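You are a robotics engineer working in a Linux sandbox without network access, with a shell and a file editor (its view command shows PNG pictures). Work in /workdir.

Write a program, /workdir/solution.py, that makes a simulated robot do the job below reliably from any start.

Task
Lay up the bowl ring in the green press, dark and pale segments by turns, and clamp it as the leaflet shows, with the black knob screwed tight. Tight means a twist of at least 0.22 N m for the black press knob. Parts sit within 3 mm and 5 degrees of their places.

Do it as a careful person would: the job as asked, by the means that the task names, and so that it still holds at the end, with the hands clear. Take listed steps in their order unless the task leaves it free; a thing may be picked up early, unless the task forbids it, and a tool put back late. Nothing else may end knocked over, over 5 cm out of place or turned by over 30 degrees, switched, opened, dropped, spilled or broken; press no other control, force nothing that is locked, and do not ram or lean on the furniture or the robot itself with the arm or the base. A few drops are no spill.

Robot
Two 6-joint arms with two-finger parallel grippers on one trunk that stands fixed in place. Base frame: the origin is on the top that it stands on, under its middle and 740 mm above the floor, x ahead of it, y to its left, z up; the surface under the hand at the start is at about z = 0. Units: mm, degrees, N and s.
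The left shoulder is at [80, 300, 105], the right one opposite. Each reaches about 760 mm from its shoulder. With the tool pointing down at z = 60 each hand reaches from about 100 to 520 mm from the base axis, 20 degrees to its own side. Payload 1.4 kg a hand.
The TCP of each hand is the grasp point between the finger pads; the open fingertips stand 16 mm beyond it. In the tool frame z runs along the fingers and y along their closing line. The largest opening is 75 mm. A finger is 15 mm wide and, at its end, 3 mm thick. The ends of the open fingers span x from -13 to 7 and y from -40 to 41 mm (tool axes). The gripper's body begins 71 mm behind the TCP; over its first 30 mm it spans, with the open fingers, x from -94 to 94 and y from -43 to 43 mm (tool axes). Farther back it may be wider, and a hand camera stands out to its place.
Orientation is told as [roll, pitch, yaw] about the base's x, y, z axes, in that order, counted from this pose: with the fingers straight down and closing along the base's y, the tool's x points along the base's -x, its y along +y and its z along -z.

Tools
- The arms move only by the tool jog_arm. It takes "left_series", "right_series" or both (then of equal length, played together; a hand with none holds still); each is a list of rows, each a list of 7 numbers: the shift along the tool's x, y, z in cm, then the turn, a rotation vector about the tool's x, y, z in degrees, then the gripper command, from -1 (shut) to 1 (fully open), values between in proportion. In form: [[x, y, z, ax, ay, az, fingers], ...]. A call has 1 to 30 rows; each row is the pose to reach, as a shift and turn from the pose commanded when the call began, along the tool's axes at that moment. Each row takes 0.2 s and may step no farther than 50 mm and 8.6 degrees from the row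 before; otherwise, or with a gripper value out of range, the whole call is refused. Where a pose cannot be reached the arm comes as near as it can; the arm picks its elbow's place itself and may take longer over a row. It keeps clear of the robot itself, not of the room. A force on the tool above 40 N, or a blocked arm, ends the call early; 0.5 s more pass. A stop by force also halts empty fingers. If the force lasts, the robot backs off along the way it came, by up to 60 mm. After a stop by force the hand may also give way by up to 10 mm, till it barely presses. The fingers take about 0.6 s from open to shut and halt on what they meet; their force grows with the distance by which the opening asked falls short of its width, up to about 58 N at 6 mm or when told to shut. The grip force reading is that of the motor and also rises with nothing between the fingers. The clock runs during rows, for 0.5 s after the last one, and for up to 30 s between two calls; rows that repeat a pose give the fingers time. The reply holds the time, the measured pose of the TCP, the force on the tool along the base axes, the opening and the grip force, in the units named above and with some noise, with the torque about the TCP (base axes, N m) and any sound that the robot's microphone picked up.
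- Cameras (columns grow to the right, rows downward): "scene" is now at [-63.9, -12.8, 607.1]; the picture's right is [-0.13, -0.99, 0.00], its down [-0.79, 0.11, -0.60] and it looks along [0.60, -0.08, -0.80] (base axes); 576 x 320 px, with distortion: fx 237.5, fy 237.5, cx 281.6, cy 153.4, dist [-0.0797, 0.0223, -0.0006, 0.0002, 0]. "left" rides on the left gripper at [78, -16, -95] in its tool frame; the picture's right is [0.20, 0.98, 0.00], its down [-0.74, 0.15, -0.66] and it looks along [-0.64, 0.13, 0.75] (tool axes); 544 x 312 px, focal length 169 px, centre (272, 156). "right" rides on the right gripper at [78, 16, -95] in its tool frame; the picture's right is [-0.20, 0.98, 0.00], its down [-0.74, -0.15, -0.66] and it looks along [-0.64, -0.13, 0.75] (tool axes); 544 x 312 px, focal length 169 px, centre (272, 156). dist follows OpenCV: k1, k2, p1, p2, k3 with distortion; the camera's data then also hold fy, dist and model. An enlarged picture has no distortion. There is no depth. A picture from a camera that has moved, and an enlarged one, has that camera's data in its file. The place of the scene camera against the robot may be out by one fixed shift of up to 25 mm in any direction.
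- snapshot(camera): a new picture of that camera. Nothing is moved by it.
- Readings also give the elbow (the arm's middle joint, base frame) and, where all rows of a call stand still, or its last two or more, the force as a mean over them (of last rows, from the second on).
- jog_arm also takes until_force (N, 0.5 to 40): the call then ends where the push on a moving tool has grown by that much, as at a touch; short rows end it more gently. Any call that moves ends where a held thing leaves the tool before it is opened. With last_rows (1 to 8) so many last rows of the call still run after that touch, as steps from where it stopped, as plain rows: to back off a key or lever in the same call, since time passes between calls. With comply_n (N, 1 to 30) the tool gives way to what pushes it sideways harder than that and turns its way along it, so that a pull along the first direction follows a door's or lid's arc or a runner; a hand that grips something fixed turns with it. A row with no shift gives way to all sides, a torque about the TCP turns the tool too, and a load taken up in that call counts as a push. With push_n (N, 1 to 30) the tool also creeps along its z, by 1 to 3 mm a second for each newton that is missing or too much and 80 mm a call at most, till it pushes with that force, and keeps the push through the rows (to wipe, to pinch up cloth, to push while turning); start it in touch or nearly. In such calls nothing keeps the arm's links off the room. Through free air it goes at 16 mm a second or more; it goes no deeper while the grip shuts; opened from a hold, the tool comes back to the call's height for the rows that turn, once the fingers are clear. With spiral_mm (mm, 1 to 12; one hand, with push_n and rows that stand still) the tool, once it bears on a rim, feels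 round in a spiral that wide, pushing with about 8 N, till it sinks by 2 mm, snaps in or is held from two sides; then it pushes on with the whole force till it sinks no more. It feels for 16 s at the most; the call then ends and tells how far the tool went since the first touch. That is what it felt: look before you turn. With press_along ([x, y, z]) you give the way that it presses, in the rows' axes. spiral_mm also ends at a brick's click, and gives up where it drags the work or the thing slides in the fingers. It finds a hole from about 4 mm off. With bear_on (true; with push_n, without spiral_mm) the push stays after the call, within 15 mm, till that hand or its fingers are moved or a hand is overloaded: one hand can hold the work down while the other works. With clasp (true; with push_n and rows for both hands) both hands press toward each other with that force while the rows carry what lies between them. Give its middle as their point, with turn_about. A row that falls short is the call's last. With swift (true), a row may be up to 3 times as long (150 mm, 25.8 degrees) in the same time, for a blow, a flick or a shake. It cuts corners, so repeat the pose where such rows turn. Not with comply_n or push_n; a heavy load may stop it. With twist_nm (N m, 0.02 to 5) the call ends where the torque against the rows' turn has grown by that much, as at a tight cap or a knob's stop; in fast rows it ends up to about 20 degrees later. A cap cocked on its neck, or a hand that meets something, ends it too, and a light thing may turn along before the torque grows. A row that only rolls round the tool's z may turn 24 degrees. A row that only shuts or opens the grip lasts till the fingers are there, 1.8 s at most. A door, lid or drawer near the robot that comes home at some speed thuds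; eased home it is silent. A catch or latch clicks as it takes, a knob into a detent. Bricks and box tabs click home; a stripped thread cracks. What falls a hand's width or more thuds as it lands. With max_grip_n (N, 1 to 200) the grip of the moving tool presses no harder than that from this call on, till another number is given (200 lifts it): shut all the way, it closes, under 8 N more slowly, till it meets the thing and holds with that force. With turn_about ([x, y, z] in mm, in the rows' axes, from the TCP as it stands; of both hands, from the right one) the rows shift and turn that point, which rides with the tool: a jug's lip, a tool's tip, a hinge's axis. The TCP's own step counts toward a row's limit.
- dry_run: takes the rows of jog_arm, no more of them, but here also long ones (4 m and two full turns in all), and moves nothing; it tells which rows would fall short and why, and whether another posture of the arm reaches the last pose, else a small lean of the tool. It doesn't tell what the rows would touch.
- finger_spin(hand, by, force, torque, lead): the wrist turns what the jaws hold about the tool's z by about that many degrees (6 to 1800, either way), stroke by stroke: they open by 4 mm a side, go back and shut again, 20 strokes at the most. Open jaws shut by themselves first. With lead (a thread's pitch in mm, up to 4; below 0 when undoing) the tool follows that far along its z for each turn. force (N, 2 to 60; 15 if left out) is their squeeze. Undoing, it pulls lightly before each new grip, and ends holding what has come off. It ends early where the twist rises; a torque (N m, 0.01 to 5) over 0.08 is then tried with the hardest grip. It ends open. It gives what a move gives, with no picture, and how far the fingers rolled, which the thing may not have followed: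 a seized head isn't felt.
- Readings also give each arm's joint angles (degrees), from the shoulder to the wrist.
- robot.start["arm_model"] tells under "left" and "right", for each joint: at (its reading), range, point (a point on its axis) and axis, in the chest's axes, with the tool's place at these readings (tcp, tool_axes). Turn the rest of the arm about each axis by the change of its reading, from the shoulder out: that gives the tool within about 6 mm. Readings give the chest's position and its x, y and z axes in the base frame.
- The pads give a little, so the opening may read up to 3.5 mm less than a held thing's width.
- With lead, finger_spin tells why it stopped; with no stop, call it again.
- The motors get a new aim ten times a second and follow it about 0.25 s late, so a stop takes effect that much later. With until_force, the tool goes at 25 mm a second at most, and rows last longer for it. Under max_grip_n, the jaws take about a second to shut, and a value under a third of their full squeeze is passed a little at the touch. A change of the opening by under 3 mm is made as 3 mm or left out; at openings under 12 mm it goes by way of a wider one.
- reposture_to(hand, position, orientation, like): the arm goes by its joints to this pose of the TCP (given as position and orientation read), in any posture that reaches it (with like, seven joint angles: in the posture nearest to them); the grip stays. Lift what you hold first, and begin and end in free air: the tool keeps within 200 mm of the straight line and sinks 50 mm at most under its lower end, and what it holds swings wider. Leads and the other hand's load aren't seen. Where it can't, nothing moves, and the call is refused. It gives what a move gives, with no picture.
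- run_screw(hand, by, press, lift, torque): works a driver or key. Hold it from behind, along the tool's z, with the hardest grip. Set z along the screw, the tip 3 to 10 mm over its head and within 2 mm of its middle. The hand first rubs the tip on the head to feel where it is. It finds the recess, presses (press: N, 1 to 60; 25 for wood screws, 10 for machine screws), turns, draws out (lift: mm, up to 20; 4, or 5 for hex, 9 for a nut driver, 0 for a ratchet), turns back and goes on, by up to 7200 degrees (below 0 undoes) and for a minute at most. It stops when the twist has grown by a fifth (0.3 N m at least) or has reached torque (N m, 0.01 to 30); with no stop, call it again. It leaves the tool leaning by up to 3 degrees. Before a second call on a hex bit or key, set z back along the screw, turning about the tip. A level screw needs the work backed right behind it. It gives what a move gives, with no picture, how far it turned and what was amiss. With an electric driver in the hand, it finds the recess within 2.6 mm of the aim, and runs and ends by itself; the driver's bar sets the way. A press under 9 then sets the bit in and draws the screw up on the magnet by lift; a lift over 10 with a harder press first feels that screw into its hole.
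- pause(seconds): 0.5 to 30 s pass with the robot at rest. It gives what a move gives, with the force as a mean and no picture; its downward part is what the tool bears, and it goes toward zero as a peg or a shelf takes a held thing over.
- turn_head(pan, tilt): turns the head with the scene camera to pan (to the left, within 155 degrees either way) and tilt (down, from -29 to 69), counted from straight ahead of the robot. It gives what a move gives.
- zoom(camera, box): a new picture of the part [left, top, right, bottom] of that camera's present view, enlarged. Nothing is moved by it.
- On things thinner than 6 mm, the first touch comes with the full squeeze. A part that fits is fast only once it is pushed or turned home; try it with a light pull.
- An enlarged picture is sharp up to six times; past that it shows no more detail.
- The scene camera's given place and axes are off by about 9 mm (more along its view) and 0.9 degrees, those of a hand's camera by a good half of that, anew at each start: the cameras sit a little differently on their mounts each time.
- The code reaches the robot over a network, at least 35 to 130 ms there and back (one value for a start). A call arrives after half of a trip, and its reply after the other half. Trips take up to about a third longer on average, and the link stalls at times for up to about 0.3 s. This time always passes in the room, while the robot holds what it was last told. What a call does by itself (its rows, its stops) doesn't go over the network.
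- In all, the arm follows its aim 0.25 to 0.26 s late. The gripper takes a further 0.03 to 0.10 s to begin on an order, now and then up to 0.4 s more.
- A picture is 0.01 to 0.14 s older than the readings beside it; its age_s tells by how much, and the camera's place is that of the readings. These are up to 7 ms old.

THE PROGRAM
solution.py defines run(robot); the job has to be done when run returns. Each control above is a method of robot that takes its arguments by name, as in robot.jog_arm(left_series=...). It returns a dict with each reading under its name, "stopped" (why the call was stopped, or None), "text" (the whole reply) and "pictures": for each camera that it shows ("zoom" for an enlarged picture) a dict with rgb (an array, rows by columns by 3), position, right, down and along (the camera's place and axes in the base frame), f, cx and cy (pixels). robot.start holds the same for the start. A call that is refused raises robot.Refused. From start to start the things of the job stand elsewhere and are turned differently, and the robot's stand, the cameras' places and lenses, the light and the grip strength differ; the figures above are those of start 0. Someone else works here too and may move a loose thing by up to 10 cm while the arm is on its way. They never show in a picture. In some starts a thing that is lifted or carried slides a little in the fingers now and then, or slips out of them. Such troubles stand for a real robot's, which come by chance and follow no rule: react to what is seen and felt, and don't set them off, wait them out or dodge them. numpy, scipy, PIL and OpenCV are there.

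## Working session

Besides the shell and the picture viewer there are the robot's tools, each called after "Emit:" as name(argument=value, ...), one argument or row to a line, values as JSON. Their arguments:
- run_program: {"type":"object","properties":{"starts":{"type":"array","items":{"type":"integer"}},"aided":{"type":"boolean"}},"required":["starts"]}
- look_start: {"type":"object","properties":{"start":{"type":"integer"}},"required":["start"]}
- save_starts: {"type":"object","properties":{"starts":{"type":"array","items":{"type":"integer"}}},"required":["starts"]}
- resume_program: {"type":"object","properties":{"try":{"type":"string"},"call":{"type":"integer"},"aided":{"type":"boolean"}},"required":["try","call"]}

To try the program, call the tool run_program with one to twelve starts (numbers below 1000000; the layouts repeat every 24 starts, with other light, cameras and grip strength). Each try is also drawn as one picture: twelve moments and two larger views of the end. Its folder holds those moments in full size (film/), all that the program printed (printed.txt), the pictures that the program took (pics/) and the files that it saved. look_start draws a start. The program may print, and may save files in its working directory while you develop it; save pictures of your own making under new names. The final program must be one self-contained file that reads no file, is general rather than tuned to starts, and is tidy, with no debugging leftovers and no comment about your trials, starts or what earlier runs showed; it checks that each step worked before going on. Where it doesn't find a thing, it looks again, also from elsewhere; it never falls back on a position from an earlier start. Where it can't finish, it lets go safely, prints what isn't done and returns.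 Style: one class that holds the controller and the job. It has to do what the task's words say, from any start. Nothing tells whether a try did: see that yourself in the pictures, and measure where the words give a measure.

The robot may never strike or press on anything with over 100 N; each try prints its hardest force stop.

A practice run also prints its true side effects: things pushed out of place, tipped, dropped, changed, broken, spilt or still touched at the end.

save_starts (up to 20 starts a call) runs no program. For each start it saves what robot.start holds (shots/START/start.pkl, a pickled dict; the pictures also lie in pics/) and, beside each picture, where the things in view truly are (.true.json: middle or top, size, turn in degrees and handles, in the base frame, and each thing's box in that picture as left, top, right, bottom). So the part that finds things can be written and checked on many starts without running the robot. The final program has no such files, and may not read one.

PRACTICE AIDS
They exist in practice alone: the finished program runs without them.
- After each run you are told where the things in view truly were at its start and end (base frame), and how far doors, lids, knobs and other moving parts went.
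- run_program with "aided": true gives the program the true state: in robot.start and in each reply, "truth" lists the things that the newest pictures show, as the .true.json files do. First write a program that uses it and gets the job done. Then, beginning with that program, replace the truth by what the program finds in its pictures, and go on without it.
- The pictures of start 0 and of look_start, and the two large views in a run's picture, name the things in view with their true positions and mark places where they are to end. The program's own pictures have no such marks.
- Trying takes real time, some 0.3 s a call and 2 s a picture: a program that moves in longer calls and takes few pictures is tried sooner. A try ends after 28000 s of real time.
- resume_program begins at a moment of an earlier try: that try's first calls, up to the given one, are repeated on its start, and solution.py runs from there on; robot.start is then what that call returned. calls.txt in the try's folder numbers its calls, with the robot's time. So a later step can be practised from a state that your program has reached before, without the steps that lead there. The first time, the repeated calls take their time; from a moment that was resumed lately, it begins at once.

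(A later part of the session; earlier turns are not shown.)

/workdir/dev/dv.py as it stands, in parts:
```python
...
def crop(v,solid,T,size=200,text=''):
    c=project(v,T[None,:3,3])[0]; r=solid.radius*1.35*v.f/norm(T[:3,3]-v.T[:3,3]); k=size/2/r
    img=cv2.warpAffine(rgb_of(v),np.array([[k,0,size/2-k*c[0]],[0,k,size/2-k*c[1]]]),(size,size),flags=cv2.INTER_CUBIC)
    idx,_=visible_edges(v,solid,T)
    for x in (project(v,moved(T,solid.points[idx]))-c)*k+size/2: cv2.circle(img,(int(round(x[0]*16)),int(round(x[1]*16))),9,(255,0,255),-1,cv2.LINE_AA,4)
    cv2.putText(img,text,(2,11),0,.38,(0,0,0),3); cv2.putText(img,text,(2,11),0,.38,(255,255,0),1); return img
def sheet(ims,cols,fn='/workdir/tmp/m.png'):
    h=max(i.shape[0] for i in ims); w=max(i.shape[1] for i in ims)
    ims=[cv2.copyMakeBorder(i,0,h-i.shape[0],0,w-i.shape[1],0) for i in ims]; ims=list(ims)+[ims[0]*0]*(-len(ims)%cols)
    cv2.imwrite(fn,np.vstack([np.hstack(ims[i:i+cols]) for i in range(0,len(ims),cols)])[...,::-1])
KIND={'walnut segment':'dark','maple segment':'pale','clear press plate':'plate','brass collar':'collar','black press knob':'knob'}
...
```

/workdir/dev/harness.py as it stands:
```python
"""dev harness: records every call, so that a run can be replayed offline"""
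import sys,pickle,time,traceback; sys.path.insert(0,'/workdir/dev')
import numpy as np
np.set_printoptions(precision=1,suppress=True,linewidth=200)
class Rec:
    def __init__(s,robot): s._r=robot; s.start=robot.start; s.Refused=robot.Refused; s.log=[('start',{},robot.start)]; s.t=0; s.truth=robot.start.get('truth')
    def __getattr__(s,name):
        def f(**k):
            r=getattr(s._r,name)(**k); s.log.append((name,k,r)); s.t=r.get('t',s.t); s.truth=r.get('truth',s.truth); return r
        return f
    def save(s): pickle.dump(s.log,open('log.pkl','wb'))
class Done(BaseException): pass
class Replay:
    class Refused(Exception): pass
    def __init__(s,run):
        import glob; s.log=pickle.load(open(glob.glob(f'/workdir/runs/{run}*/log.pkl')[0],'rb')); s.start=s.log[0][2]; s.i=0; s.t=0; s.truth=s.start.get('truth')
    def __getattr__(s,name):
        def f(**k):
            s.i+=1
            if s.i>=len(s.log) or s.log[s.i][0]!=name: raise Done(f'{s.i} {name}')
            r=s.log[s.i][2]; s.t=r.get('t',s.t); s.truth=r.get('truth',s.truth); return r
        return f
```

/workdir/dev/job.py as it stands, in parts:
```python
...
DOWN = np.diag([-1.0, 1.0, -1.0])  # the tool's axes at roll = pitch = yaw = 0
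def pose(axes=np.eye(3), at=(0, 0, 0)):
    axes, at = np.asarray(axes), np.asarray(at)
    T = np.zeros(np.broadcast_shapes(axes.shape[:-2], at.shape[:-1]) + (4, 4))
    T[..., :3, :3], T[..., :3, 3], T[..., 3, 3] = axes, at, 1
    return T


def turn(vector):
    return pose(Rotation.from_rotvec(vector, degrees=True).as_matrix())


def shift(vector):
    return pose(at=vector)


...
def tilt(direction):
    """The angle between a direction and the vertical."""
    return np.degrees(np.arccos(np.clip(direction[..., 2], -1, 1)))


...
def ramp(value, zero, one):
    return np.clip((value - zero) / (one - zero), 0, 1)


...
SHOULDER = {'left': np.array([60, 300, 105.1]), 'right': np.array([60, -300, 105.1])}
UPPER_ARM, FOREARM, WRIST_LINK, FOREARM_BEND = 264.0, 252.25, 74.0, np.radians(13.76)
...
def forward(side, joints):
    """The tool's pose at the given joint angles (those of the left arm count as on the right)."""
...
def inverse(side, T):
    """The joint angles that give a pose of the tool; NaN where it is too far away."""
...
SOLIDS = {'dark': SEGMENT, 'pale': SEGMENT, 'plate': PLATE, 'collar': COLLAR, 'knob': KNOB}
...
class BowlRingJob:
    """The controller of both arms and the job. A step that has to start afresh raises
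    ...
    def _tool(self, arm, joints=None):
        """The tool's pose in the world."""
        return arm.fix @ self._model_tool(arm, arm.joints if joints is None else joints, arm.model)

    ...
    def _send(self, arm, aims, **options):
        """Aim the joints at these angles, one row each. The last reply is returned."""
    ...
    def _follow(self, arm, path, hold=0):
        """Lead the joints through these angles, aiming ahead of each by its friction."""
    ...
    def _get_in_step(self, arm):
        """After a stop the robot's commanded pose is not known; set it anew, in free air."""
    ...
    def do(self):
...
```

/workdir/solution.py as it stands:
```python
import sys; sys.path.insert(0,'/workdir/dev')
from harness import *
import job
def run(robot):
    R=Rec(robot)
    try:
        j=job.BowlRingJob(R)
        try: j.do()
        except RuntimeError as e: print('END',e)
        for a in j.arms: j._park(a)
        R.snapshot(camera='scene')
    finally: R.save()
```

View /workdir/runs/011_start0/film.png

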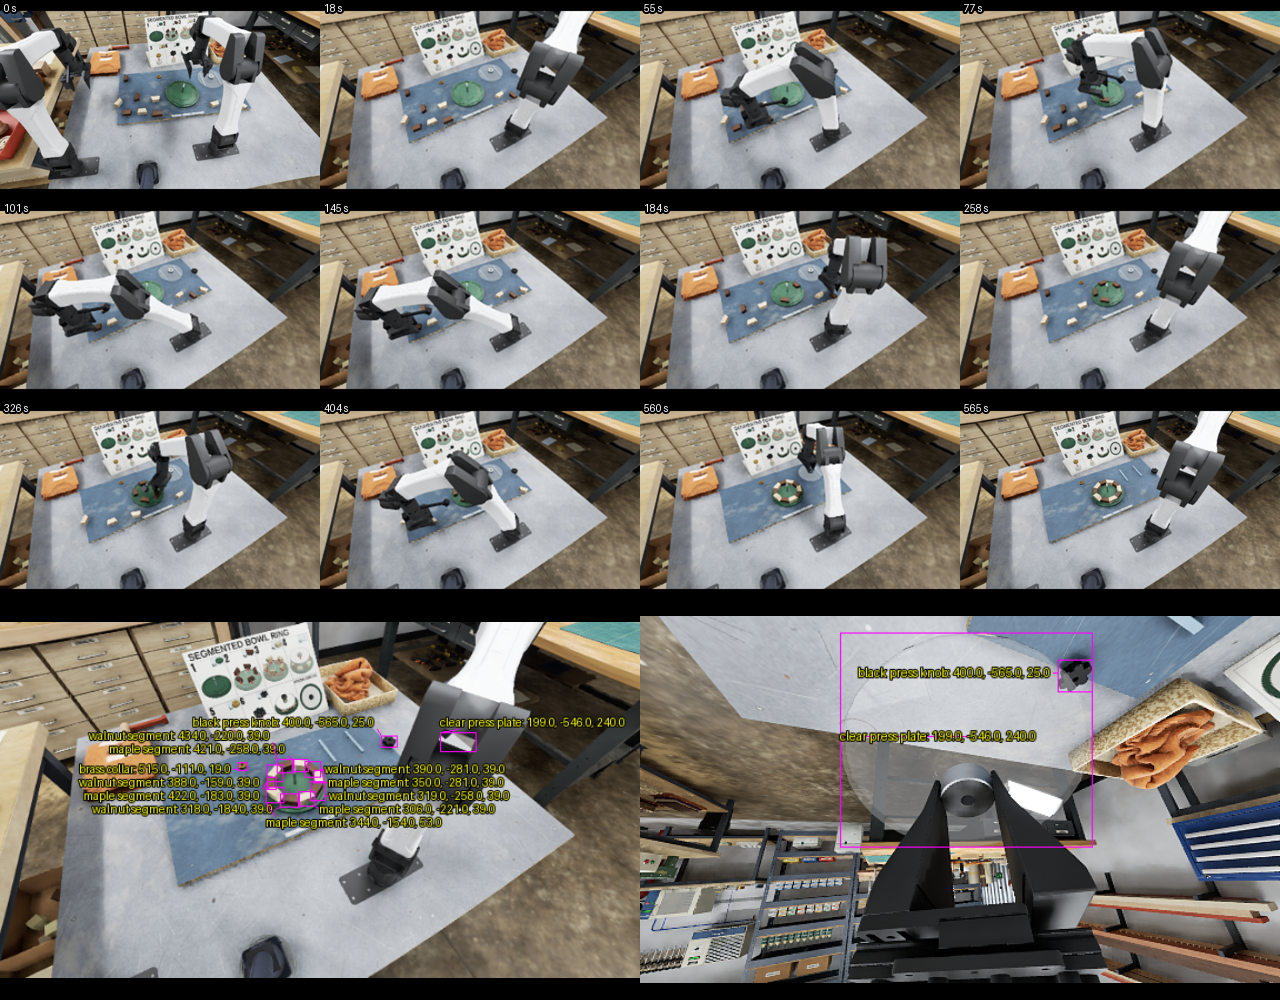

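```bash
cd /workdir/runs/011_start0; head -n 125 printed.txt; ls pics | wc -l; head -5 calls.txt
```

```text
dark right [256. -54.  24.] direct 0.1 0 48.8
  take dark 22 [ 0.3  0.7 -0.6  0.3  0.4 -0.1]
  load dark 0.76 73 6 [ 0.8  1.2 -3.6 -3.6  0.3 -1.3]
  press True [ 0.4  0.9 -0.1  0.2  0.   0.3]
    glide [ 0.2  1.   7.6  0.2 -0.2  0.2]
    entry [-1.1  0.   7.1 -0.2 -0.4 -0.1]
    before [-1.1  0.   7.1 -0.2 -0.4 -0.1]
    after [-1.1  0.8  3.4  0.7 -0.6 -0.1]
    before [-1.1  0.8  3.4  0.7 -0.6 -0.1]
    after [ 0.2  0.2  3.1  0.8 -1.   0. ]
    before [ 0.2  0.2  3.1  0.8 -1.   0. ]
    after [ 0.5  0.   3.2  0.8 -1.   0.1]
    before [ 0.5  0.   3.2  0.8 -1.   0.1]
    after [-1.3  0.3  3.5  0.9 -0.7 -0. ]
    before [-1.3  0.3  3.5  0.9 -0.7 -0. ]
    after [ 0.4 -0.1  3.5  1.4 -1.2  0. ]
  confirm True 0.88 99 [-1.2  1.3  1.3] [ 0.3  8.3 -1.1]
dark right [282.  92.  25.] direct 0.1 1 79.5
  take dark 22 [ 1.8  1.   6.6  0.8 -0.3 -0.2]
  opening 40.0
Starting this step afresh: the fingers missed the dark segment.
dark right [282.  92.  25.] direct 0.1 0 99.6
  take dark 22 [ 1.2  0.4  5.3  0.9  0.2 -0.2]
  opening 40.0
Starting this step afresh: the fingers missed the dark segment.
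dark right [281.  91.  25.] direct 0.1 0 118.8
  take dark 22 [-0.1  1.6  5.5  1.  -0.2 -0.2]
  opening 40.0
Starting this step afresh: the fingers missed the dark segment.
dark right [282.  91.  25.] direct 0.1 1 137.6
  take dark 22 [ 2.1 -0.7  4.8  0.6 -0.5 -0.3]
  opening 40.0
Starting this step afresh: the fingers missed the dark segment.
dark right [281.  92.  25.] direct 0.1 1 155.8
  take dark 22 [ 0.6  0.2  0.9  0.5 -0.4 -0.1]
  load dark 0.89 70 1 [-0.3  0.7 -1.7 -0.8  0.2  0.7]
  press True [-0.1 -0.1  0.7 -0.1  0.1  0.3]
    glide [-0.9 -2.5  6.1 -0.1  0.3  0.1]
    entry [-0.9  0.1  7.3  0.5  0.4 -0.1]
    before [-0.9  0.1  7.3  0.5  0.4 -0.1]
    after [-1.1 -0.1 -0.1 -0.6  0.7 -0.1]
    before [-1.1 -0.1 -0.1 -0.6  0.7 -0.1]
    after [ 0.1 -0.2 -0.2 -0.6  0.4 -0.1]
  confirm True 0.89 99 [-0.  -0.6 -0.7] [ 0.3 -0.2 -0.6]
dark right [ 241. -427.   24.] direct 0.2 1 182.9
  take dark 22 [ 0.3 -0.  -0.3  0.4  0.5  0.1]
  load dark 0.91 66 1 [-0.1 -0.1 -0.9  0.6  0.2  1. ]
  press True [-0.3 -0.1  0.7 -0.1 -0.2 -0.2]
    glide [-2.8  0.6  9.2 -0.  -0.1 -0. ]
    entry [-0.6 -0.3  9.6 -0.5 -0.6  0.1]
    before [-0.6 -0.3  9.6 -0.5 -0.6  0.1]
    after [ 1.1  0.5  0.3 -0.5 -0.1  0.1]
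    before [ 1.1  0.5  0.3 -0.5 -0.1  0.1]
    after [ 1.9  0.   0.2 -0.7 -0.2  0.1]
  confirm True 0.9 99 [ 0.4  0.9 -0.2] [ 0.  -0.5  0.4]
dark right [373.  37.  25.] direct 0.1 1 212.5
  take dark 22 [-0.3  0.5  5.   0.4 -0.6  0.3]
  opening 39.5
Starting this step afresh: the fingers missed the dark segment.
dark right [372.  37.  25.] direct 0.1 0 230.1
  take dark 22 [ 1.2  0.9  2.4  0.2 -0.5  0.2]
  load dark 0.94 70 1 [-0.8 -1.2 -1.2  0.3 -0.1  0.8]
  press True [-0.4 -0.2 -1.1 -0.2  0.  -0. ]
    glide [-2.   0.4  9.   0.   0.1 -0.2]
    entry [-1.6 -0.4  8.8  0.1 -0.4 -0.2]
    before [-1.6 -0.4  8.8  0.1 -0.4 -0.2]
    after [-1.8  0.4  1.4  1.2  0.2 -0.3]
    before [-1.8  0.4  1.4  1.2  0.2 -0.3]
    after [-1.7  0.2  1.5  1.2  0.1 -0.3]
    before [-1.7  0.2  1.5  1.2  0.1 -0.3]
    after [-0.3  0.1 -1.2  1.5 -0.1 -0.3]
  confirm True 0.96 133 [-0.2  1.   0.2] [-0.3 -0.2 -0.4]
dark left [521.  99.  27.] transfer 9.7 14 277.5
  take dark 22 [ 0.2  1.2  3.6 -0.4  0.1  0.4]
  load dark 0.79 64 6 [ 1.7 -1.8  4.5  0.2  1.3  0. ]
  down [  3.2  -3.6 -21.5  -0.3   0.4   0.2]
dark right [266. -91.  46.] direct 0.6 1 309.0
  take dark 22 [ 0.1  0.6  1.3  0.4 -0.1  0.1]
  load dark 0.86 66 1 [ 0.1  0.3 -1.  -0.   0.1  0.7]
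  press True [-0.8  0.4  0.5 -0.   0.2  0.2]
    glide [-0.2 -0.5  6.6 -0.3 -0.4 -0.1]
    entry [-0.5 -0.3  6.7  0.1 -0.4  0. ]
    before [-0.5 -0.3  6.7  0.1 -0.4  0. ]
    after [-0.4 -0.4 -0.5 -0.7 -1.5  0. ]
    before [-0.4 -0.4 -0.5 -0.7 -1.5  0. ]
    after [ 0.8 -0.7 -0.3 -0.7 -1.8  0. ]
  confirm True 0.91 99 [-0.2 -0.1 -0. ] [-0.2 -1.5 -0.2]
pale right [ 273. -362.   25.] direct 0.1 0 338.6
  take pale 22 [ 0.3 -0.9  0.3  0.1 -0.4 -0.3]
  load pale 0.91 74 1 [ 0.5  0.   0.5  0.4 -0.3 -0. ]
  press True [-1.3  0.6 -0.7 -0.2 -0.3  0.3]
    glide [10.9 -1.1 11.  -0.3  0.  -0. ]
    entry [12.   0.3  7.1 -0.2  0.4  0.1]
    in [-1.2 -0.   5.   0.1  0.5 -0.1]
    inside [-1.4  0.8  4.3 -0.3  0.8  0.1]
    before [-1.4  0.8  4.3 -0.3  0.8  0.1]
    after [ 0.6 -0.5 -0.8 -0.3  0.9  0.1]
    before [ 0.6 -0.5 -0.8 -0.3  0.9  0.1]
    after [ 0.9 -0.7 -0.5 -0.1  0.7  0. ]
  confirm True 0.94 114 [0.5 0.1 1.8] [ 0.2  0.6 -0.3]
pale right [ 267. -100.   25.] direct 0.1 0 369.8
  take pale 22 [ 0.6  1.1  0.5  0.2 -0.5  0.5]
  load pale 0.89 65 1 [ 0.   0.4  0.4 -0.  -0.   1.6]
  press True [-0.3  1.  -0.3  0.3 -0.1 -0.2]
    glide [11.1 -0.7  8.9 -0.   0.3 -0.5]
    entry [11.1 -0.7  8.9 -0.   0.3 -0.5]
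    in [-0.7  1.3  5.  -0.2  0.4  0.1]
    inside [-0.7  0.4  4.9 -0.4  0.5 -0.1]
    before [-0.7  0.4  4.9 -0.4  0.5 -0.1]
    after [-0.2  0.7  3.2 -0.5  0.5 -0.1]
    before [-0.2  0.7  3.2 -0.5  0.5 -0.1]
    after [ 0.3  0.6  3.1 -0.5  0.4 -0.1]
    before [ 0.3  0.6  3.1 -0.5  0.4 -0.1]
    after [ 0.5  0.4  3.  -0.5  0.4 -0.1]
    before [ 0.5  0.4  3.  -0.5  0.4 -0.1]
    after [-0.8 -0.4  3.1 -0.4  0.9 -0.2]
    before [-0.8 -0.4  3.1 -0.4  0.9 -0.2]
    after [ 0.6  0.2  2.7 -0.5  0.5 -0.2]
  confirm True 0.92 77 [-0.6 -1.7  3. ] [ 4.1 -0.4 -0.2]
pale right [280.  17.  26.] direct 0.2 0 397.9
  take pale 22 [ 1.1  0.  -1.3  0.2  0.4 -0.5]
  load pale 0.92 72 1 [-1.8  1.2 -0.5  0.3 -0.7 -0.1]
  press True [-0.2  0.5  0.5 -0.1  0.4  0.1]
    glide [11.7 -0.6  6.7  0.  -0.6  0.1]
    entry [11.7 -0.6  6.7  0.  -0.6  0.1]
172
1 0.9 s reposture_to
2 3.5 s jog_arm
3 4.2 s reposture_to
4 6.8 s jog_arm
5 7.9 s turn_head
```

```bash
cd /workdir && cp dev/job.py runs/011_start0/job_used.py && cat >> dev/harness.py <<'E'
def keep_code():
    import shutil; shutil.copy('/workdir/dev/job.py','job_used.py')
def load_code(run):
    import glob,importlib.util
    sp=importlib.util.spec_from_file_location('job',glob.glob(f'/workdir/runs/{run}*/job_used.py')[0]); m=importlib.util.module_from_spec(sp); sys.modules['job']=m; sp.loader.exec_module(m); return m
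E
sed -i 's/    R=Rec(robot)/    R=Rec(robot); keep_code()/' solution.py
cat > dev/r1.py <<'E'
# replay a run with its own code; keep sends and fits
from harness import *
import io,contextlib
run=sys.argv[1]; J=load_code(run); R=Replay(run); j=J.BowlRingJob(R); sends=[]; fits=[]
os_=j._send
def send(arm,aims,**o):
    q0,a0=arm.joints.copy(),arm.aim.copy()
    try: return os_(arm,aims,**o)
    finally: sends.append(dict(side=arm.side,q0=q0,a0=a0,aims=np.array(aims),q=arm.joints.copy(),by=[sys._getframe(i).f_code.co_name for i in (1,2,3)],load=arm.load and arm.load.kind,t=R.t,i=R.i,o=o))
j._send=send
of=J.fit_pose
def fp(view,solid,guess,*a,**k):
    f=of(view,solid,guess,*a,**k); by=sys._getframe(1).f_code.co_name
    if by in('_sight_load','_confirm'): fits.append(dict(by=by,view=J.Record(**{k:(v.astype(np.uint8) if k=='rgb' else v) for k,v in vars(view).items() if k in('T','f','centre','rgb','size')},blockers=[b for b in view.blockers]),solid=[n for n in J.SOLIDS if J.SOLIDS[n] is solid][0],T=f.T,guess=guess,support=f.support,i=R.i,truth=R.truth,tool=j._tool(j.main)))
    return f
J.fit_pose=fp
try:
    with contextlib.redirect_stdout(io.StringIO()): j.do()
except (Done,RuntimeError) as e: print('end',e)
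pickle.dump((sends,fits,j.press),open(f'/workdir/tmp/{run}.pkl','wb')); print(len(sends),len(fits))
E
cd dev; time OMP_NUM_THREADS=1 python r1.py 011_start0
cat > a1.py <<'E'
from dv import *
sends,fits,press=pickle.load(open(f'/workdir/tmp/{sys.argv[1]}.pkl','rb'))
# lag at the end of follow moves, by direction
rows=[]
for s in sends:
    if s['by'][1]=='_follow' or s['by'][0]=='_steer':
        A=np.vstack([s['a0'],s['aims']]); 
        hold=sum((abs(A[-1]-a)<1e-9).all() for a in A[1:])-1
        way=np.sign(A[-1]-A[max(0,len(A)-hold-3)])*(abs(s['q']-s['q0'])>1.5)*(abs(A[-1]-A[max(0,len(A)-hold-3)])>.3)
        rows.append((s['side'],s['q'],A[-1]-s['q'],way,hold,s['by'][2],abs(A[-1-hold]-A[-2-hold])))
img=np.full((2*260,3*420,3),255,np.uint8)
for k in range(6):
    ox,oy=(k%3)*420,(k//3)*260
    for v in(-2,-1,0,1,2): cv2.line(img,(ox,oy+130-v*45),(ox+400,oy+130-v*45),(200,200,200) if v else (0,0,0))
    for side,q,lag,way,hold,by,sp in rows:
        if way[k]==0 or side!='right': continue
        T=forward(side,q); r=norm(T[:2,3]-SHOULDER[side][:2])
        cv2.circle(img,(int(ox+(r-150)),int(oy+130-lag[k]*45)),2+(hold>=3),((255,0,0) if way[k]>0 else (0,0,255)) if by=='_glide' else ((255,160,0) if way[k]>0 else (0,180,180)),-1)
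    cv2.putText(img,f'J{k+1}',(ox+3,oy+15),0,.5,(0,0,0))
sheet([img],1)
for s in sends:
    if 79<s['t']<93: print(s['by'][:3],s['t'],len(s['aims']),'aim-q0',(s['aims'][len(s['aims'])//2 if s['by'][0]=='_settle' else -1]-s['q0']).round(1),'dq',(s['q']-s['q0']).round(2))
E
OMP_NUM_THREADS=1 python a1.py 011_start0
```

```text
end not yet
334 32
['_steer', '_follow', '_travel'] 79.5 10 aim-q0 [ 33.5  34.3 -47.4   9.4  -4.9  -6. ] dq [ 33.65  33.94 -48.62  10.18  -4.26  -5.29]
['_steer', '_follow', '_travel'] 80.4 1 aim-q0 [ 0.   5.4  0.  -2.3  2.4  3.2] dq [ 0.26  5.24 -0.62 -0.25  1.23  1.98]
['_steer', '_follow', '_settle'] 81.4 2 aim-q0 [ 0.  -1.9  1.8 -2.   1.2  1.2] dq [ 0.07  0.03 -0.09 -0.54  0.3   0.54]
['_steer', '_follow', '_settle'] 82.4 2 aim-q0 [-0.8 -1.9  1.8 -1.5  0.   0. ] dq [-0.3  -0.    0.02 -0.   -0.13 -0.04]
['_steer', '_follow', '_glide'] 83.7 4 aim-q0 [ 0.  -2.4  8.7 -7.9  0.   0. ] dq [ 0.18  0.03  6.78 -6.12  0.01 -0.01]
['_steer', '_follow', '_settle'] 84.7 2 aim-q0 [ 0.  -2.5  2.  -1.8  0.   0. ] dq [ 0.01 -0.02  0.03 -0.07 -0.01  0.  ]
['_steer', '_follow', '_settle'] 85.7 2 aim-q0 [-0.7 -2.4  1.9 -1.7  0.   0. ] dq [-0.21 -0.42  0.72 -0.59  0.01 -0.  ]
['_steer', '_follow', '_settle'] 86.6 2 aim-q0 [ 0.  -2.   1.2 -1.1  0.   0. ] dq [ 0.04 -0.45  0.78 -0.63  0.01  0.02]
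['_settle', '_take', '_lay'] 87.8 3 aim-q0 [ 0.  -2.5  0.   0.   2.3  0. ] dq [ 0.09  0.06  0.03  0.04  0.29 -0.  ]
['_let_go', '_take', '_lay'] 88.5 1 aim-q0 [0. 0. 0. 0. 0. 0.] dq [ 0.04  0.06 -0.02  0.04  0.01  0.02]
['_set_grip', '_let_go', '_take'] 89.7 3 aim-q0 [0. 0. 0. 0. 0. 0.] dq [-0.01 -0.    0.01  0.01  0.   -0.  ]
['_steer', '_follow', '_glide'] 90.8 3 aim-q0 [ 0.   1.6 -8.8  8.1  0.   0. ] dq [-0.04 -0.04 -7.46  6.57  0.02 -0.08]
real	0m38.623s
user	0m37.844s
sys	0m0.363s
```

View /workdir/tmp/m.png

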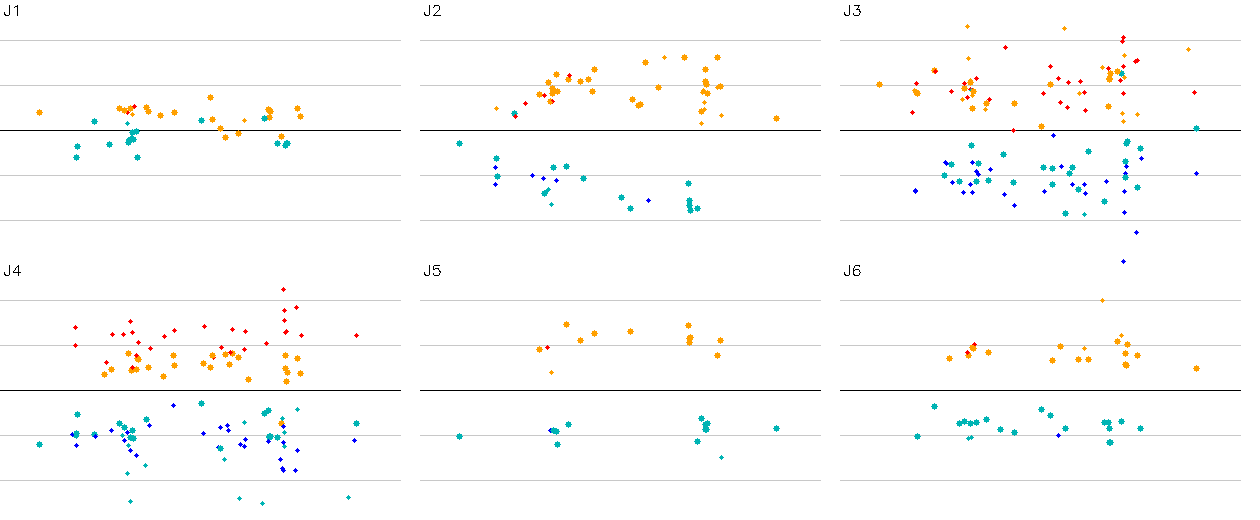

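```bash
cd /workdir/dev && cat > a2.py <<'E'
from dv import *
S=[]
for run in sys.argv[1:]: S+=pickle.load(open(f'/workdir/tmp/{run}.pkl','rb'))[0]
def feats(q):
    b,c,d=np.radians(q[1:4]); return np.array([1,np.sin(b),np.sin(b+c-FOREARM_BEND),np.sin(b+c+d)])
for k in (1,2):
    F=[];Yv=[]
    for s in S:
        if s['by'][1]=='_follow' and s['side']=='right':
            A=np.vstack([s['a0'],s['aims']]); hold=sum((abs(A[-1]-a)<1e-9).all() for a in A[1:])-1
            last=A[-1]-A[max(0,len(A)-hold-3)]
            if abs(s['q']-s['q0'])[k]>1.0 and abs(last[k])>.5 and np.sign(last[k])==np.sign((s['q']-s['q0'])[k]): F.append(feats(s['q'])); Yv.append((A[-1]-s['q'])[k]*np.sign(last[k]))
    F=np.array(F);Yv=np.array(Yv); w=np.linalg.lstsq(F,Yv,rcond=None)[0]; print(k+1,len(Yv),w,(F@w-Yv).std(),Yv.std())
img=np.full((2*260,3*420,3),255,np.uint8)
for k in range(6):
    ox,oy=(k%3)*420,(k//3)*260
    for v in(0,.5,1): cv2.line(img,(ox,int(oy+230-v*160)),(ox+400,int(oy+230-v*160)),(200,200,200))
    for v in(0,1,2,3): cv2.line(img,(ox+v*110,oy),(ox+v*110,oy+240),(200,200,200))
    for s in S:
        if s['by'][0]=='_settle':
            fl=(s['aims'][1]-s['q0'])[k]
            if abs(fl)<.01: continue
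            T=forward(s['side'],s['q']); r=norm(T[:2,3]-SHOULDER[s['side']][:2]); u=ramp(r,230,450)
            cv2.circle(img,(int(ox+abs(fl)*110),int(oy+230-(s['q']-s['q0'])[k]*np.sign(fl)*160)),3,(255*u,0,255*(1-u)),-1 if fl>0 else 1)
sheet([img],1)
E
OMP_NUM_THREADS=1 python a2.py 011_start0
cat > a3.py <<'E'
from dv import *
sends,fits,press=pickle.load(open(f'/workdir/tmp/{sys.argv[1]}.pkl','rb')); ims=[]
best={}
for f in fits:
    if f['i'] not in best or f['support']>best[f['i']]['support']: best[f['i']]=f
off=None
for f in best.values():
    for t in f['truth'] or []:
        if t['name']=='ring press': off=np.r_[press[:2,3]-t['centre'][:2],0]
for f in best.values():
    v=f['view']; v.blockers=f['blockers']; T=f['T']
    t=min((t for t in f['truth'] if t['name'] in KIND),key=lambda t:norm(t['centre']+off-T[:3,3]))
    print(f['by'],f['i'],round(f['support'],2),'fit-true',T[:3,3]-off-t['centre'],'z',t['centre'][2],'tilt',t['tilt'],round(min(tilt(T[:3,2]),180-tilt(T[:3,2])),1))
    ims.append(crop(v,SOLIDS[f['solid']],T,200,f"{f['by']} {f['i']} {f['support']:.2f}"))
sheet(ims,6,'/workdir/tmp/m2.png'); print(t)
E
OMP_NUM_THREADS=1 python a3.py 011_start0
```

```text
2 72 [-2.37  0.19  3.36 -0.15] 0.43754528654510033 0.4468223837447009
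3 120 [-5.68  0.01  6.77 -0.21] 0.5180543688952018 0.5290159366647587Traceback (most recent call last):
  File "/workdir/dev/a3.py", line 11, in <module>
    v=f['view']; v.blockers=f['blockers']; T=f['T']
                            ~^^^^^^^^^^^^
KeyError: 'blockers'
```

View /workdir/tmp/m.png

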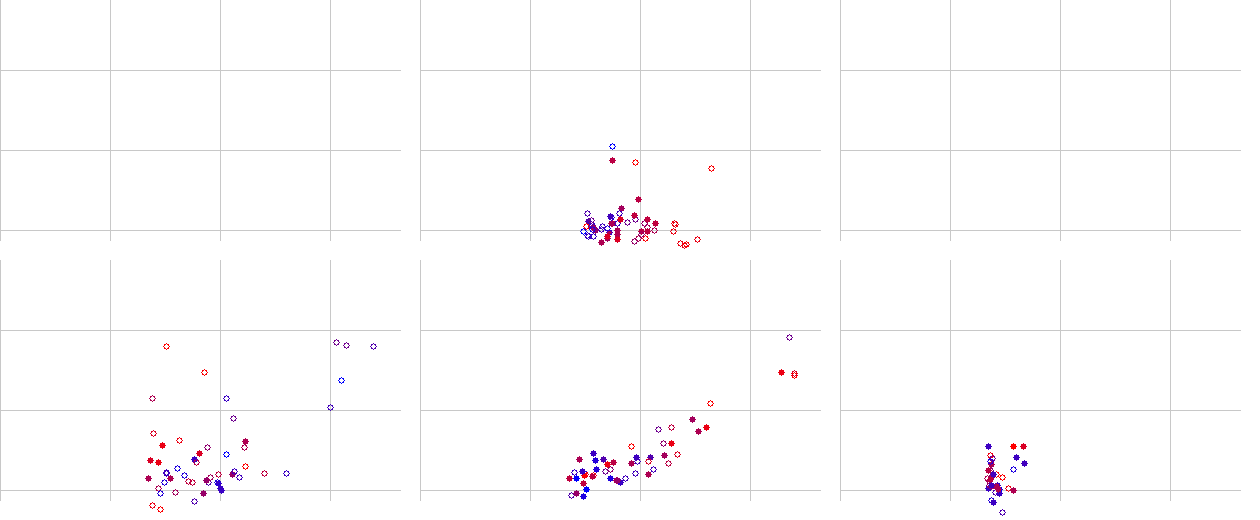

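View /workdir/tmp/m2.png

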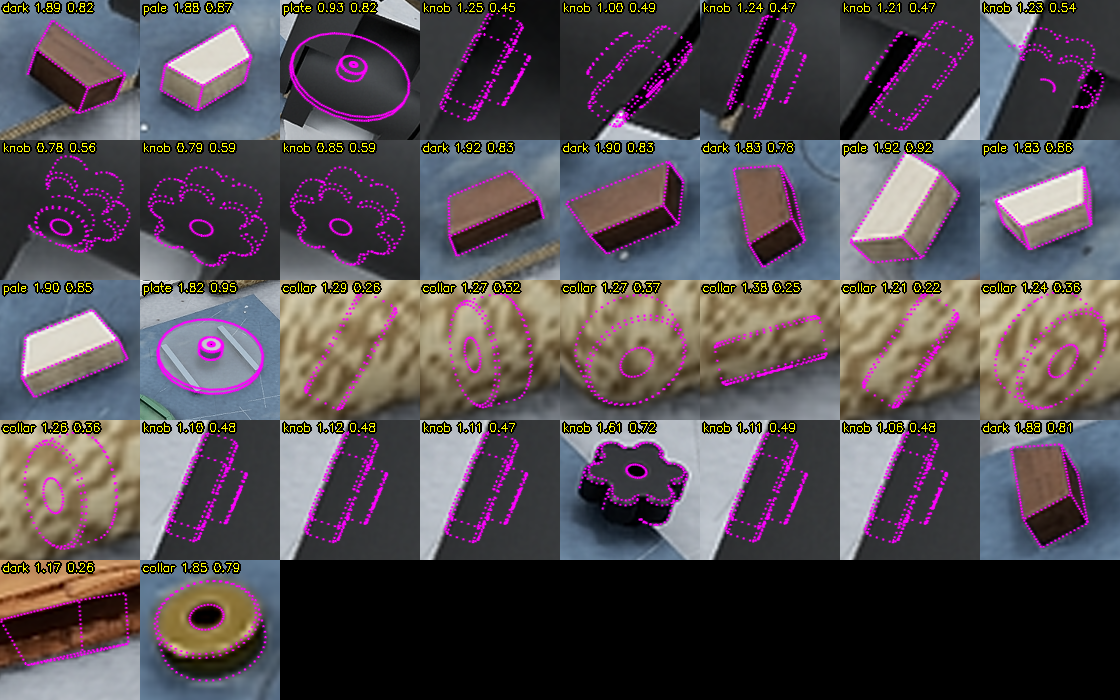

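```bash
cd /workdir/dev && sed -i "s/ v.blockers=f\['blockers'\];//" a3.py && OMP_NUM_THREADS=1 python a3.py 011_start0
```

```text
_sight_load 40 0.76 fit-true [-0.96 -0.65  0.46] z 74.0 tilt 0 3.6
_confirm 57 0.88 fit-true [ 0.57  1.1  -1.23] z 41.0 tilt 10 8.3
_sight_load 119 0.89 fit-true [ 0.7   0.33 -1.76] z 69.0 tilt 2 1.5
_confirm 134 0.89 fit-true [-0.08 -0.13 -1.17] z 39.0 tilt 0 0.3
_sight_load 143 0.91 fit-true [-0.22  0.59 -1.69] z 72.0 tilt 1 0.3
_confirm 158 0.9 fit-true [ 0.36  0.58 -0.71] z 39.0 tilt 0 0.5
_sight_load 184 0.94 fit-true [ 1.85 -0.27 -0.57] z 66.0 tilt 1 1.0
_confirm 196 0.96 fit-true [ 0.04 -0.08 -0.32] z 39.0 tilt 0 0.4
_sight_load 220 0.79 fit-true [ 1.4   0.72 -3.49] z 64.0 tilt 3 3.1
_sight_load 238 0.86 fit-true [ 1.13 -1.41 -1.51] z 69.0 tilt 1 0.8
_confirm 250 0.91 fit-true [-0.8  -0.19 -0.51] z 39.0 tilt 0 1.5
_sight_load 259 0.91 fit-true [ 0.58 -0.67 -0.7 ] z 69.0 tilt 1 0.8
_confirm 275 0.94 fit-true [0.29 0.75 1.31] z 39.0 tilt 0 0.6
_sight_load 283 0.89 fit-true [-0.11 -1.73 -0.59] z 69.0 tilt 1 0.7
_confirm 299 0.92 fit-true [-0.87 -0.87  0.52] z 41.0 tilt 5 4.1
_sight_load 311 0.92 fit-true [ 0.85  0.33 -0.85] z 71.0 tilt 0 0.4
_confirm 323 0.98 fit-true [-0.58 -0.28  0.92] z 39.0 tilt 0 1.0
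_sight_load 338 0.88 fit-true [ 1.36 -0.75 -1.66] z 75.0 tilt 1 1.1
_sight_load 359 0.89 fit-true [ 0.49 -0.84 -1.3 ] z 71.0 tilt 2 1.7
_confirm 374 0.95 fit-true [-0.71  0.32  0.43] z 39.0 tilt 0 0.9
_sight_load 392 0.87 fit-true [ 0.35  1.41 -0.72] z 72.0 tilt 1 0.2
_confirm 414 0.62 fit-true [ 4.59 -2.35 -8.89] z 53.0 tilt 24 12.7
{'name': 'maple segment', 'centre': [344.0, -154.0, 53.0], 'size': [48.0, 22.0, 22.0], 'yaw': 14.0, 'tilt': 24, 'foot_top_z': [32.0, 74.0]}
```

View /workdir/tmp/m2.png

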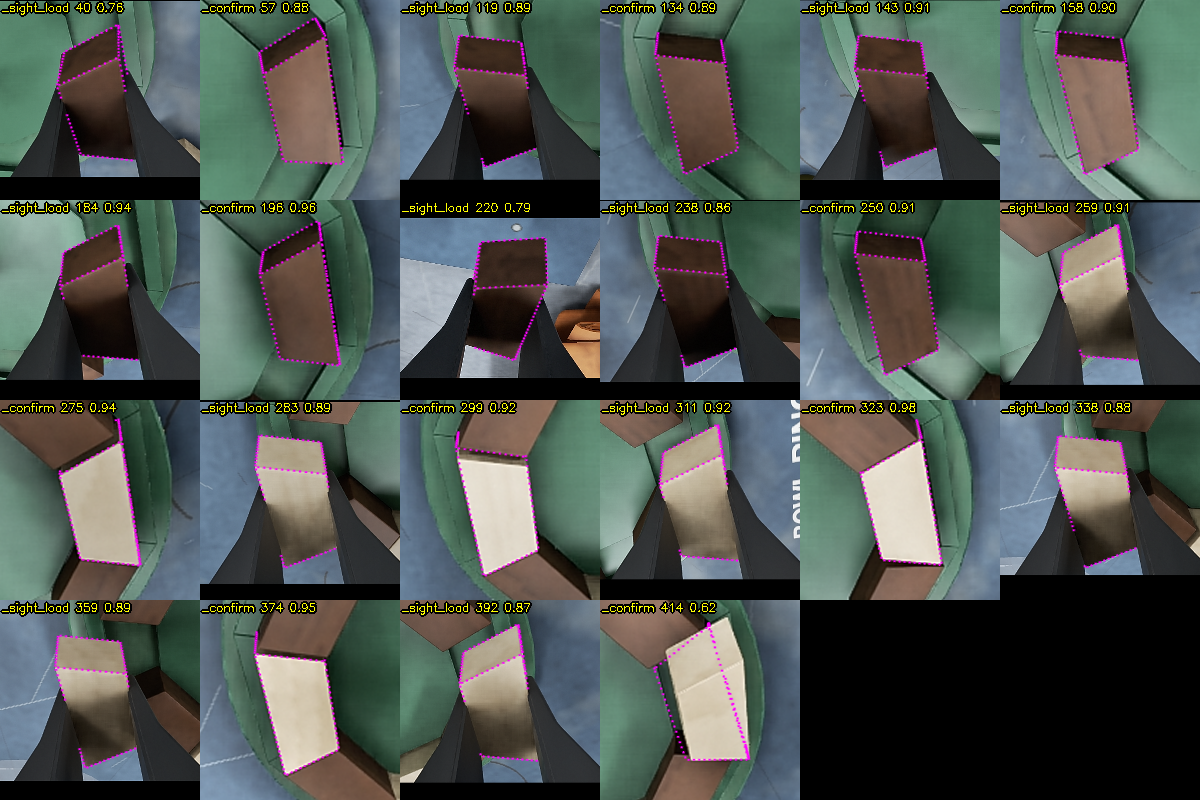

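```bash
cd /workdir && cp solution.py dev/main_harness.py && cat > solution.py <<'E'
import sys; sys.path.insert(0,'/workdir/dev')
from harness import *
import job
from job import *
def run(robot):
    R=Rec(robot); j=job.BowlRingJob(R); out=[]
    for a in j.arms: j._get_in_step(a)
    a=j.arms[1]
    for r in (220,330,440):
        T=shift([60+r,-300,110])@turn(-(r-330)/8*Y*(r>330))@pose(DOWN); q=inverse('right',T); j._follow(a,[q],hold=3)
        for k in (1,2):
            for A in (1.8,2.3,2.8,3.3,3.8,4.4):
                for sg in (1,1,-1,-1):
                    q0=a.joints; f=np.eye(6)[k]*A*sg; j._send(a,[q0,q0+f,q0]); out.append((r,k,A,sg,*(a.joints-q0),*q0))
            j._follow(a,[q],hold=1)
    np.save('out.npy',out)
E
```

```text
(no output)
```

Emit:
run_program(
  starts=[4,9],
)

```text
start 4: the program ran to its end; ended at 181 s after 155 calls; force stops 0; side effects: none; picture: runs/012_start4/film.png
truly, at the start (base frame, mm): walnut segment middle [280.0, 80.0, 25.0], turned -90.0 degrees; maple segment middle [251.0, 18.0, 25.0], turned -2.0 degrees; walnut segment middle [280.0, -70.0, 25.0], turned -82.0 degrees; maple segment middle [395.0, 103.0, 25.0], turned -14.0 degrees; walnut segment middle [392.0, 5.0, 25.0], turned -149.0 degrees; maple segment middle [328.0, -46.0, 25.0], turned -104.0 degrees; walnut segment middle [509.0, 95.0, 25.0], turned 129.0 degrees; maple segment middle [275.0, -370.0, 25.0], turned -82.0 degrees; walnut segment middle [272.0, -471.0, 25.0], turned -63.0 degrees; maple segment middle [282.0, -542.0, 25.0], turned -129.0 degrees; clear press plate middle [460.0, -420.0, 33.0], turned -90.0 degrees; brass collar middle [551.0, -74.0, 19.0], turned -38.0 degrees; black press knob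 middle [392.0, -549.0, 25.0], turned -92.0 degrees; ring press middle [370.0, -220.0, 57.0], turned -90.0 degrees; bowl ring board middle [400.0, -220.0, 11.0], turned -90.0 degrees; truck chassis middle [410.0, 550.0, 149.0], turned 92.0 degrees
truly, at the end (base frame, mm): walnut segment middle [280.0, 80.0, 25.0], turned -90.0 degrees; maple segment middle [251.0, 18.0, 25.0], turned -2.0 degrees; walnut segment middle [280.0, -70.0, 25.0], turned -82.0 degrees; maple segment middle [395.0, 103.0, 25.0], turned -14.0 degrees; walnut segment middle [392.0, 5.0, 25.0], turned -149.0 degrees; maple segment middle [328.0, -46.0, 25.0], turned -104.0 degrees; walnut segment middle [509.0, 95.0, 25.0], turned 129.0 degrees; maple segment middle [275.0, -370.0, 25.0], turned -82.0 degrees; maple segment middle [282.0, -542.0, 25.0], turned -129.0 degrees; clear press plate middle [460.0, -420.0, 33.0], turned -90.0 degrees; brass collar middle [551.0, -74.0, 19.0], turned -38.0 degrees; bowl ring board middle [400.0, -220.0, 11.0], turned -90.0 degrees; ring press middle [370.0, -220.0, 57.0], turned -90.0 degrees; bowl ring leaflet middle [705.0, -146.0, 133.0], turned -94.0 degrees; truck chassis middle [410.0, 550.0, 149.0], turned 92.0 degrees; truck chassis middle [410.0, 550.0, 167.0], turned 91.0 degrees

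start 9: the program ran to its end; ended at 185 s after 155 calls; force stops 0; side effects: none; picture: runs/012_start9/film.png
truly, at the start (base frame, mm): walnut segment middle [211.0, 39.0, 19.0], turned 28.0 degrees; maple segment middle [280.0, 5.0, 25.0], turned 90.0 degrees; walnut segment middle [251.0, -85.0, 25.0], turned -149.0 degrees; maple segment middle [345.0, 109.0, 25.0], turned 13.0 degrees; walnut segment middle [358.0, -1.0, 25.0], turned 84.0 degrees; maple segment middle [346.0, -70.0, 25.0], turned -90.0 degrees; walnut segment middle [442.0, 123.0, 25.0], turned 19.0 degrees; walnut segment middle [216.0, -484.0, 19.0], turned -149.0 degrees; maple segment middle [260.0, -594.0, 11.0], turned -5.0 degrees; clear press plate middle [460.0, -420.0, 33.0], turned -90.0 degrees; brass collar middle [519.0, -173.0, 19.0], turned -24.0 degrees; black press knob middle [387.0, -563.0, 25.0], turned -159.0 degrees; ring press middle [370.0, -220.0, 57.0], turned -90.0 degrees; bowl ring board middle [400.0, -220.0, 11.0], turned -90.0 degrees; truck chassis middle [410.0, 550.0, 149.0], turned 92.0 degrees; truck chassis middle [410.0, 550.0, 167.0], turned 91.0 degrees
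truly, at the end (base frame, mm): walnut segment middle [211.0, 39.0, 19.0], turned 28.0 degrees; maple segment middle [280.0, 5.0, 25.0], turned 90.0 degrees; walnut segment middle [251.0, -85.0, 25.0], turned -149.0 degrees; maple segment middle [345.0, 109.0, 25.0], turned 13.0 degrees; walnut segment middle [358.0, -1.0, 25.0], turned 84.0 degrees; maple segment middle [346.0, -70.0, 25.0], turned -90.0 degrees; walnut segment middle [442.0, 123.0, 25.0], turned 19.0 degrees; walnut segment middle [216.0, -484.0, 19.0], turned -149.0 degrees; maple segment middle [260.0, -594.0, 11.0], turned -5.0 degrees; clear press plate middle [460.0, -420.0, 33.0], turned -90.0 degrees; brass collar middle [519.0, -173.0, 19.0], turned -24.0 degrees; bowl ring board middle [400.0, -220.0, 11.0], turned -90.0 degrees; ring press middle [370.0, -220.0, 57.0], turned -90.0 degrees; bowl ring leaflet middle [742.0, -226.0, 133.0], turned -82.0 degrees; truck chassis middle [410.0, 550.0, 149.0], turned 92.0 degrees; truck chassis middle [410.0, 550.0, 167.0], turned 91.0 degrees
```

```bash
cd /workdir && cp dev/main_harness.py solution.py; python - <<'E'
import numpy as np,glob
np.set_printoptions(precision=2,suppress=True,linewidth=220)
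for f in sorted(glob.glob('runs/012*/out.npy')):
    o=np.load(f); print(f)
    for r in (220,330,440):
        for k in (1,2):
            m=o[(o[:,0]==r)&(o[:,1]==k)]; d=(m[:,4+k]*m[:,3]).reshape(6,4)
            print(r,'J',k+1,m[0,10:14].round(),'+',d[:,:2].ravel(),'-',d[:,2:].ravel(),'cross',np.abs(m[:,4:10]).mean(0)[1:4])
E
```

```text
runs/012_start4/out.npy
220 J 2 [ -0.  -2. 110.  72.] + [0.48 0.5  0.72 0.81 0.93 0.91 1.02 1.11 1.02 1.17 0.77 1.29] - [-0.03  0.03  0.51  0.38  0.67  0.66  0.95  0.7   0.88  1.06  0.89  0.57] cross [0.75 0.02 0.04]
220 J 3 [ -0.  -2. 110.  72.] + [0.47 0.22 0.45 0.53 0.76 0.65 0.87 1.08 1.19 1.58 1.21 1.29] - [0.24 0.04 0.16 0.29 0.89 0.98 0.82 0.61 1.11 1.03 1.07 1.27] cross [0.04 0.78 0.05]
330 J 2 [ 0. 22. 82. 76.] + [0.01 0.35 0.46 0.42 0.73 0.54 1.15 0.94 1.28 1.28 1.71 1.68] - [ 0.    0.01  0.06  0.01  0.06 -0.    0.42  0.28  0.76  0.91  1.31  0.97] cross [0.64 0.03 0.06]
330 J 3 [ 0. 22. 81. 77.] + [ 0.13  0.11 -0.    0.3   0.88  0.76  1.43  1.37  1.7   1.51  0.89  1.  ] - [-0.01  0.03  0.62  0.71  0.62  0.71  0.77  0.81  1.22  0.97  0.47  1.03] cross [0.03 0.75 0.05]
440 J 2 [ 0. 37. 58. 71.] + [-0.07  0.01  0.04  0.13  0.48  0.15  0.58  0.45  0.57  0.34  1.28  1.08] - [ 0.02  0.02  0.01  0.03  0.01 -0.01  0.47  0.45  0.88  0.18  1.35  1.11] cross [0.4  0.13 0.04]
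440 J 3 [-0. 37. 60. 71.] + [0.84 0.28 0.5  0.46 1.18 0.84 1.47 1.26 1.27 0.4  1.05 1.48] - [ 0.07 -0.01  0.52  0.36  0.5   0.1   1.39  1.29  1.14  0.95  0.9   0.58] cross [0.03 0.78 0.04]
runs/012_start9/out.npy
220 J 2 [ -0.  -2. 110.  72.] + [0.36 0.58 0.9  0.57 1.06 1.06 1.2  1.31 1.03 1.21 0.52 1.06] - [ 0.1  -0.    0.67  0.43  0.67  1.17  0.82  1.14  0.92  1.13  0.87  1.1 ] cross [0.83 0.02 0.04]
220 J 3 [  0.  -2. 110.  72.] + [0.5  0.24 0.61 0.4  0.71 1.13 0.99 1.2  1.32 0.85 1.75 1.55] - [-0.    0.01  0.02  0.    0.45  0.76  0.31  0.68  1.58  1.09  0.85  0.42] cross [0.02 0.73 0.05]
330 J 2 [ 0. 23. 81. 76.] + [-0.1   0.06  0.49  0.03  0.1   0.01  0.92  0.41  1.76  1.44  1.27  1.66] - [0.02 0.01 0.2  0.05 0.41 0.24 0.67 0.59 0.76 1.34 1.33 1.26] cross [0.63 0.04 0.05]
330 J 3 [ 0. 23. 81. 77.] + [ 0.32  0.15  0.96  0.54 -0.    0.79  1.43  1.43  1.07  1.5   1.23  1.46] - [ 0.56  0.09 -0.06 -0.11  0.09  0.05  0.43  0.39  0.8   0.62  0.96  0.87] cross [0.03 0.66 0.06]
440 J 2 [ 0. 36. 59. 71.] + [-0.12 -0.01  0.02  0.    0.26  0.69  0.72  1.32  0.5   1.18  1.6   0.92] - [ 0.01 -0.    0.05  0.02  0.07 -0.01  0.25  0.43  0.63  0.35  1.    0.62] cross [0.45 0.05 0.02]
440 J 3 [-0. 36. 60. 70.] + [ 0.56 -0.01  0.8   0.21  0.83  0.45  0.73  0.41  2.22  1.19  1.66  0.58] - [ 0.28  0.09  0.02  0.59  0.2   0.79  0.63 -0.22  0.8  -0.28  0.76  1.18] cross [0.03 0.65 0.02]
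```

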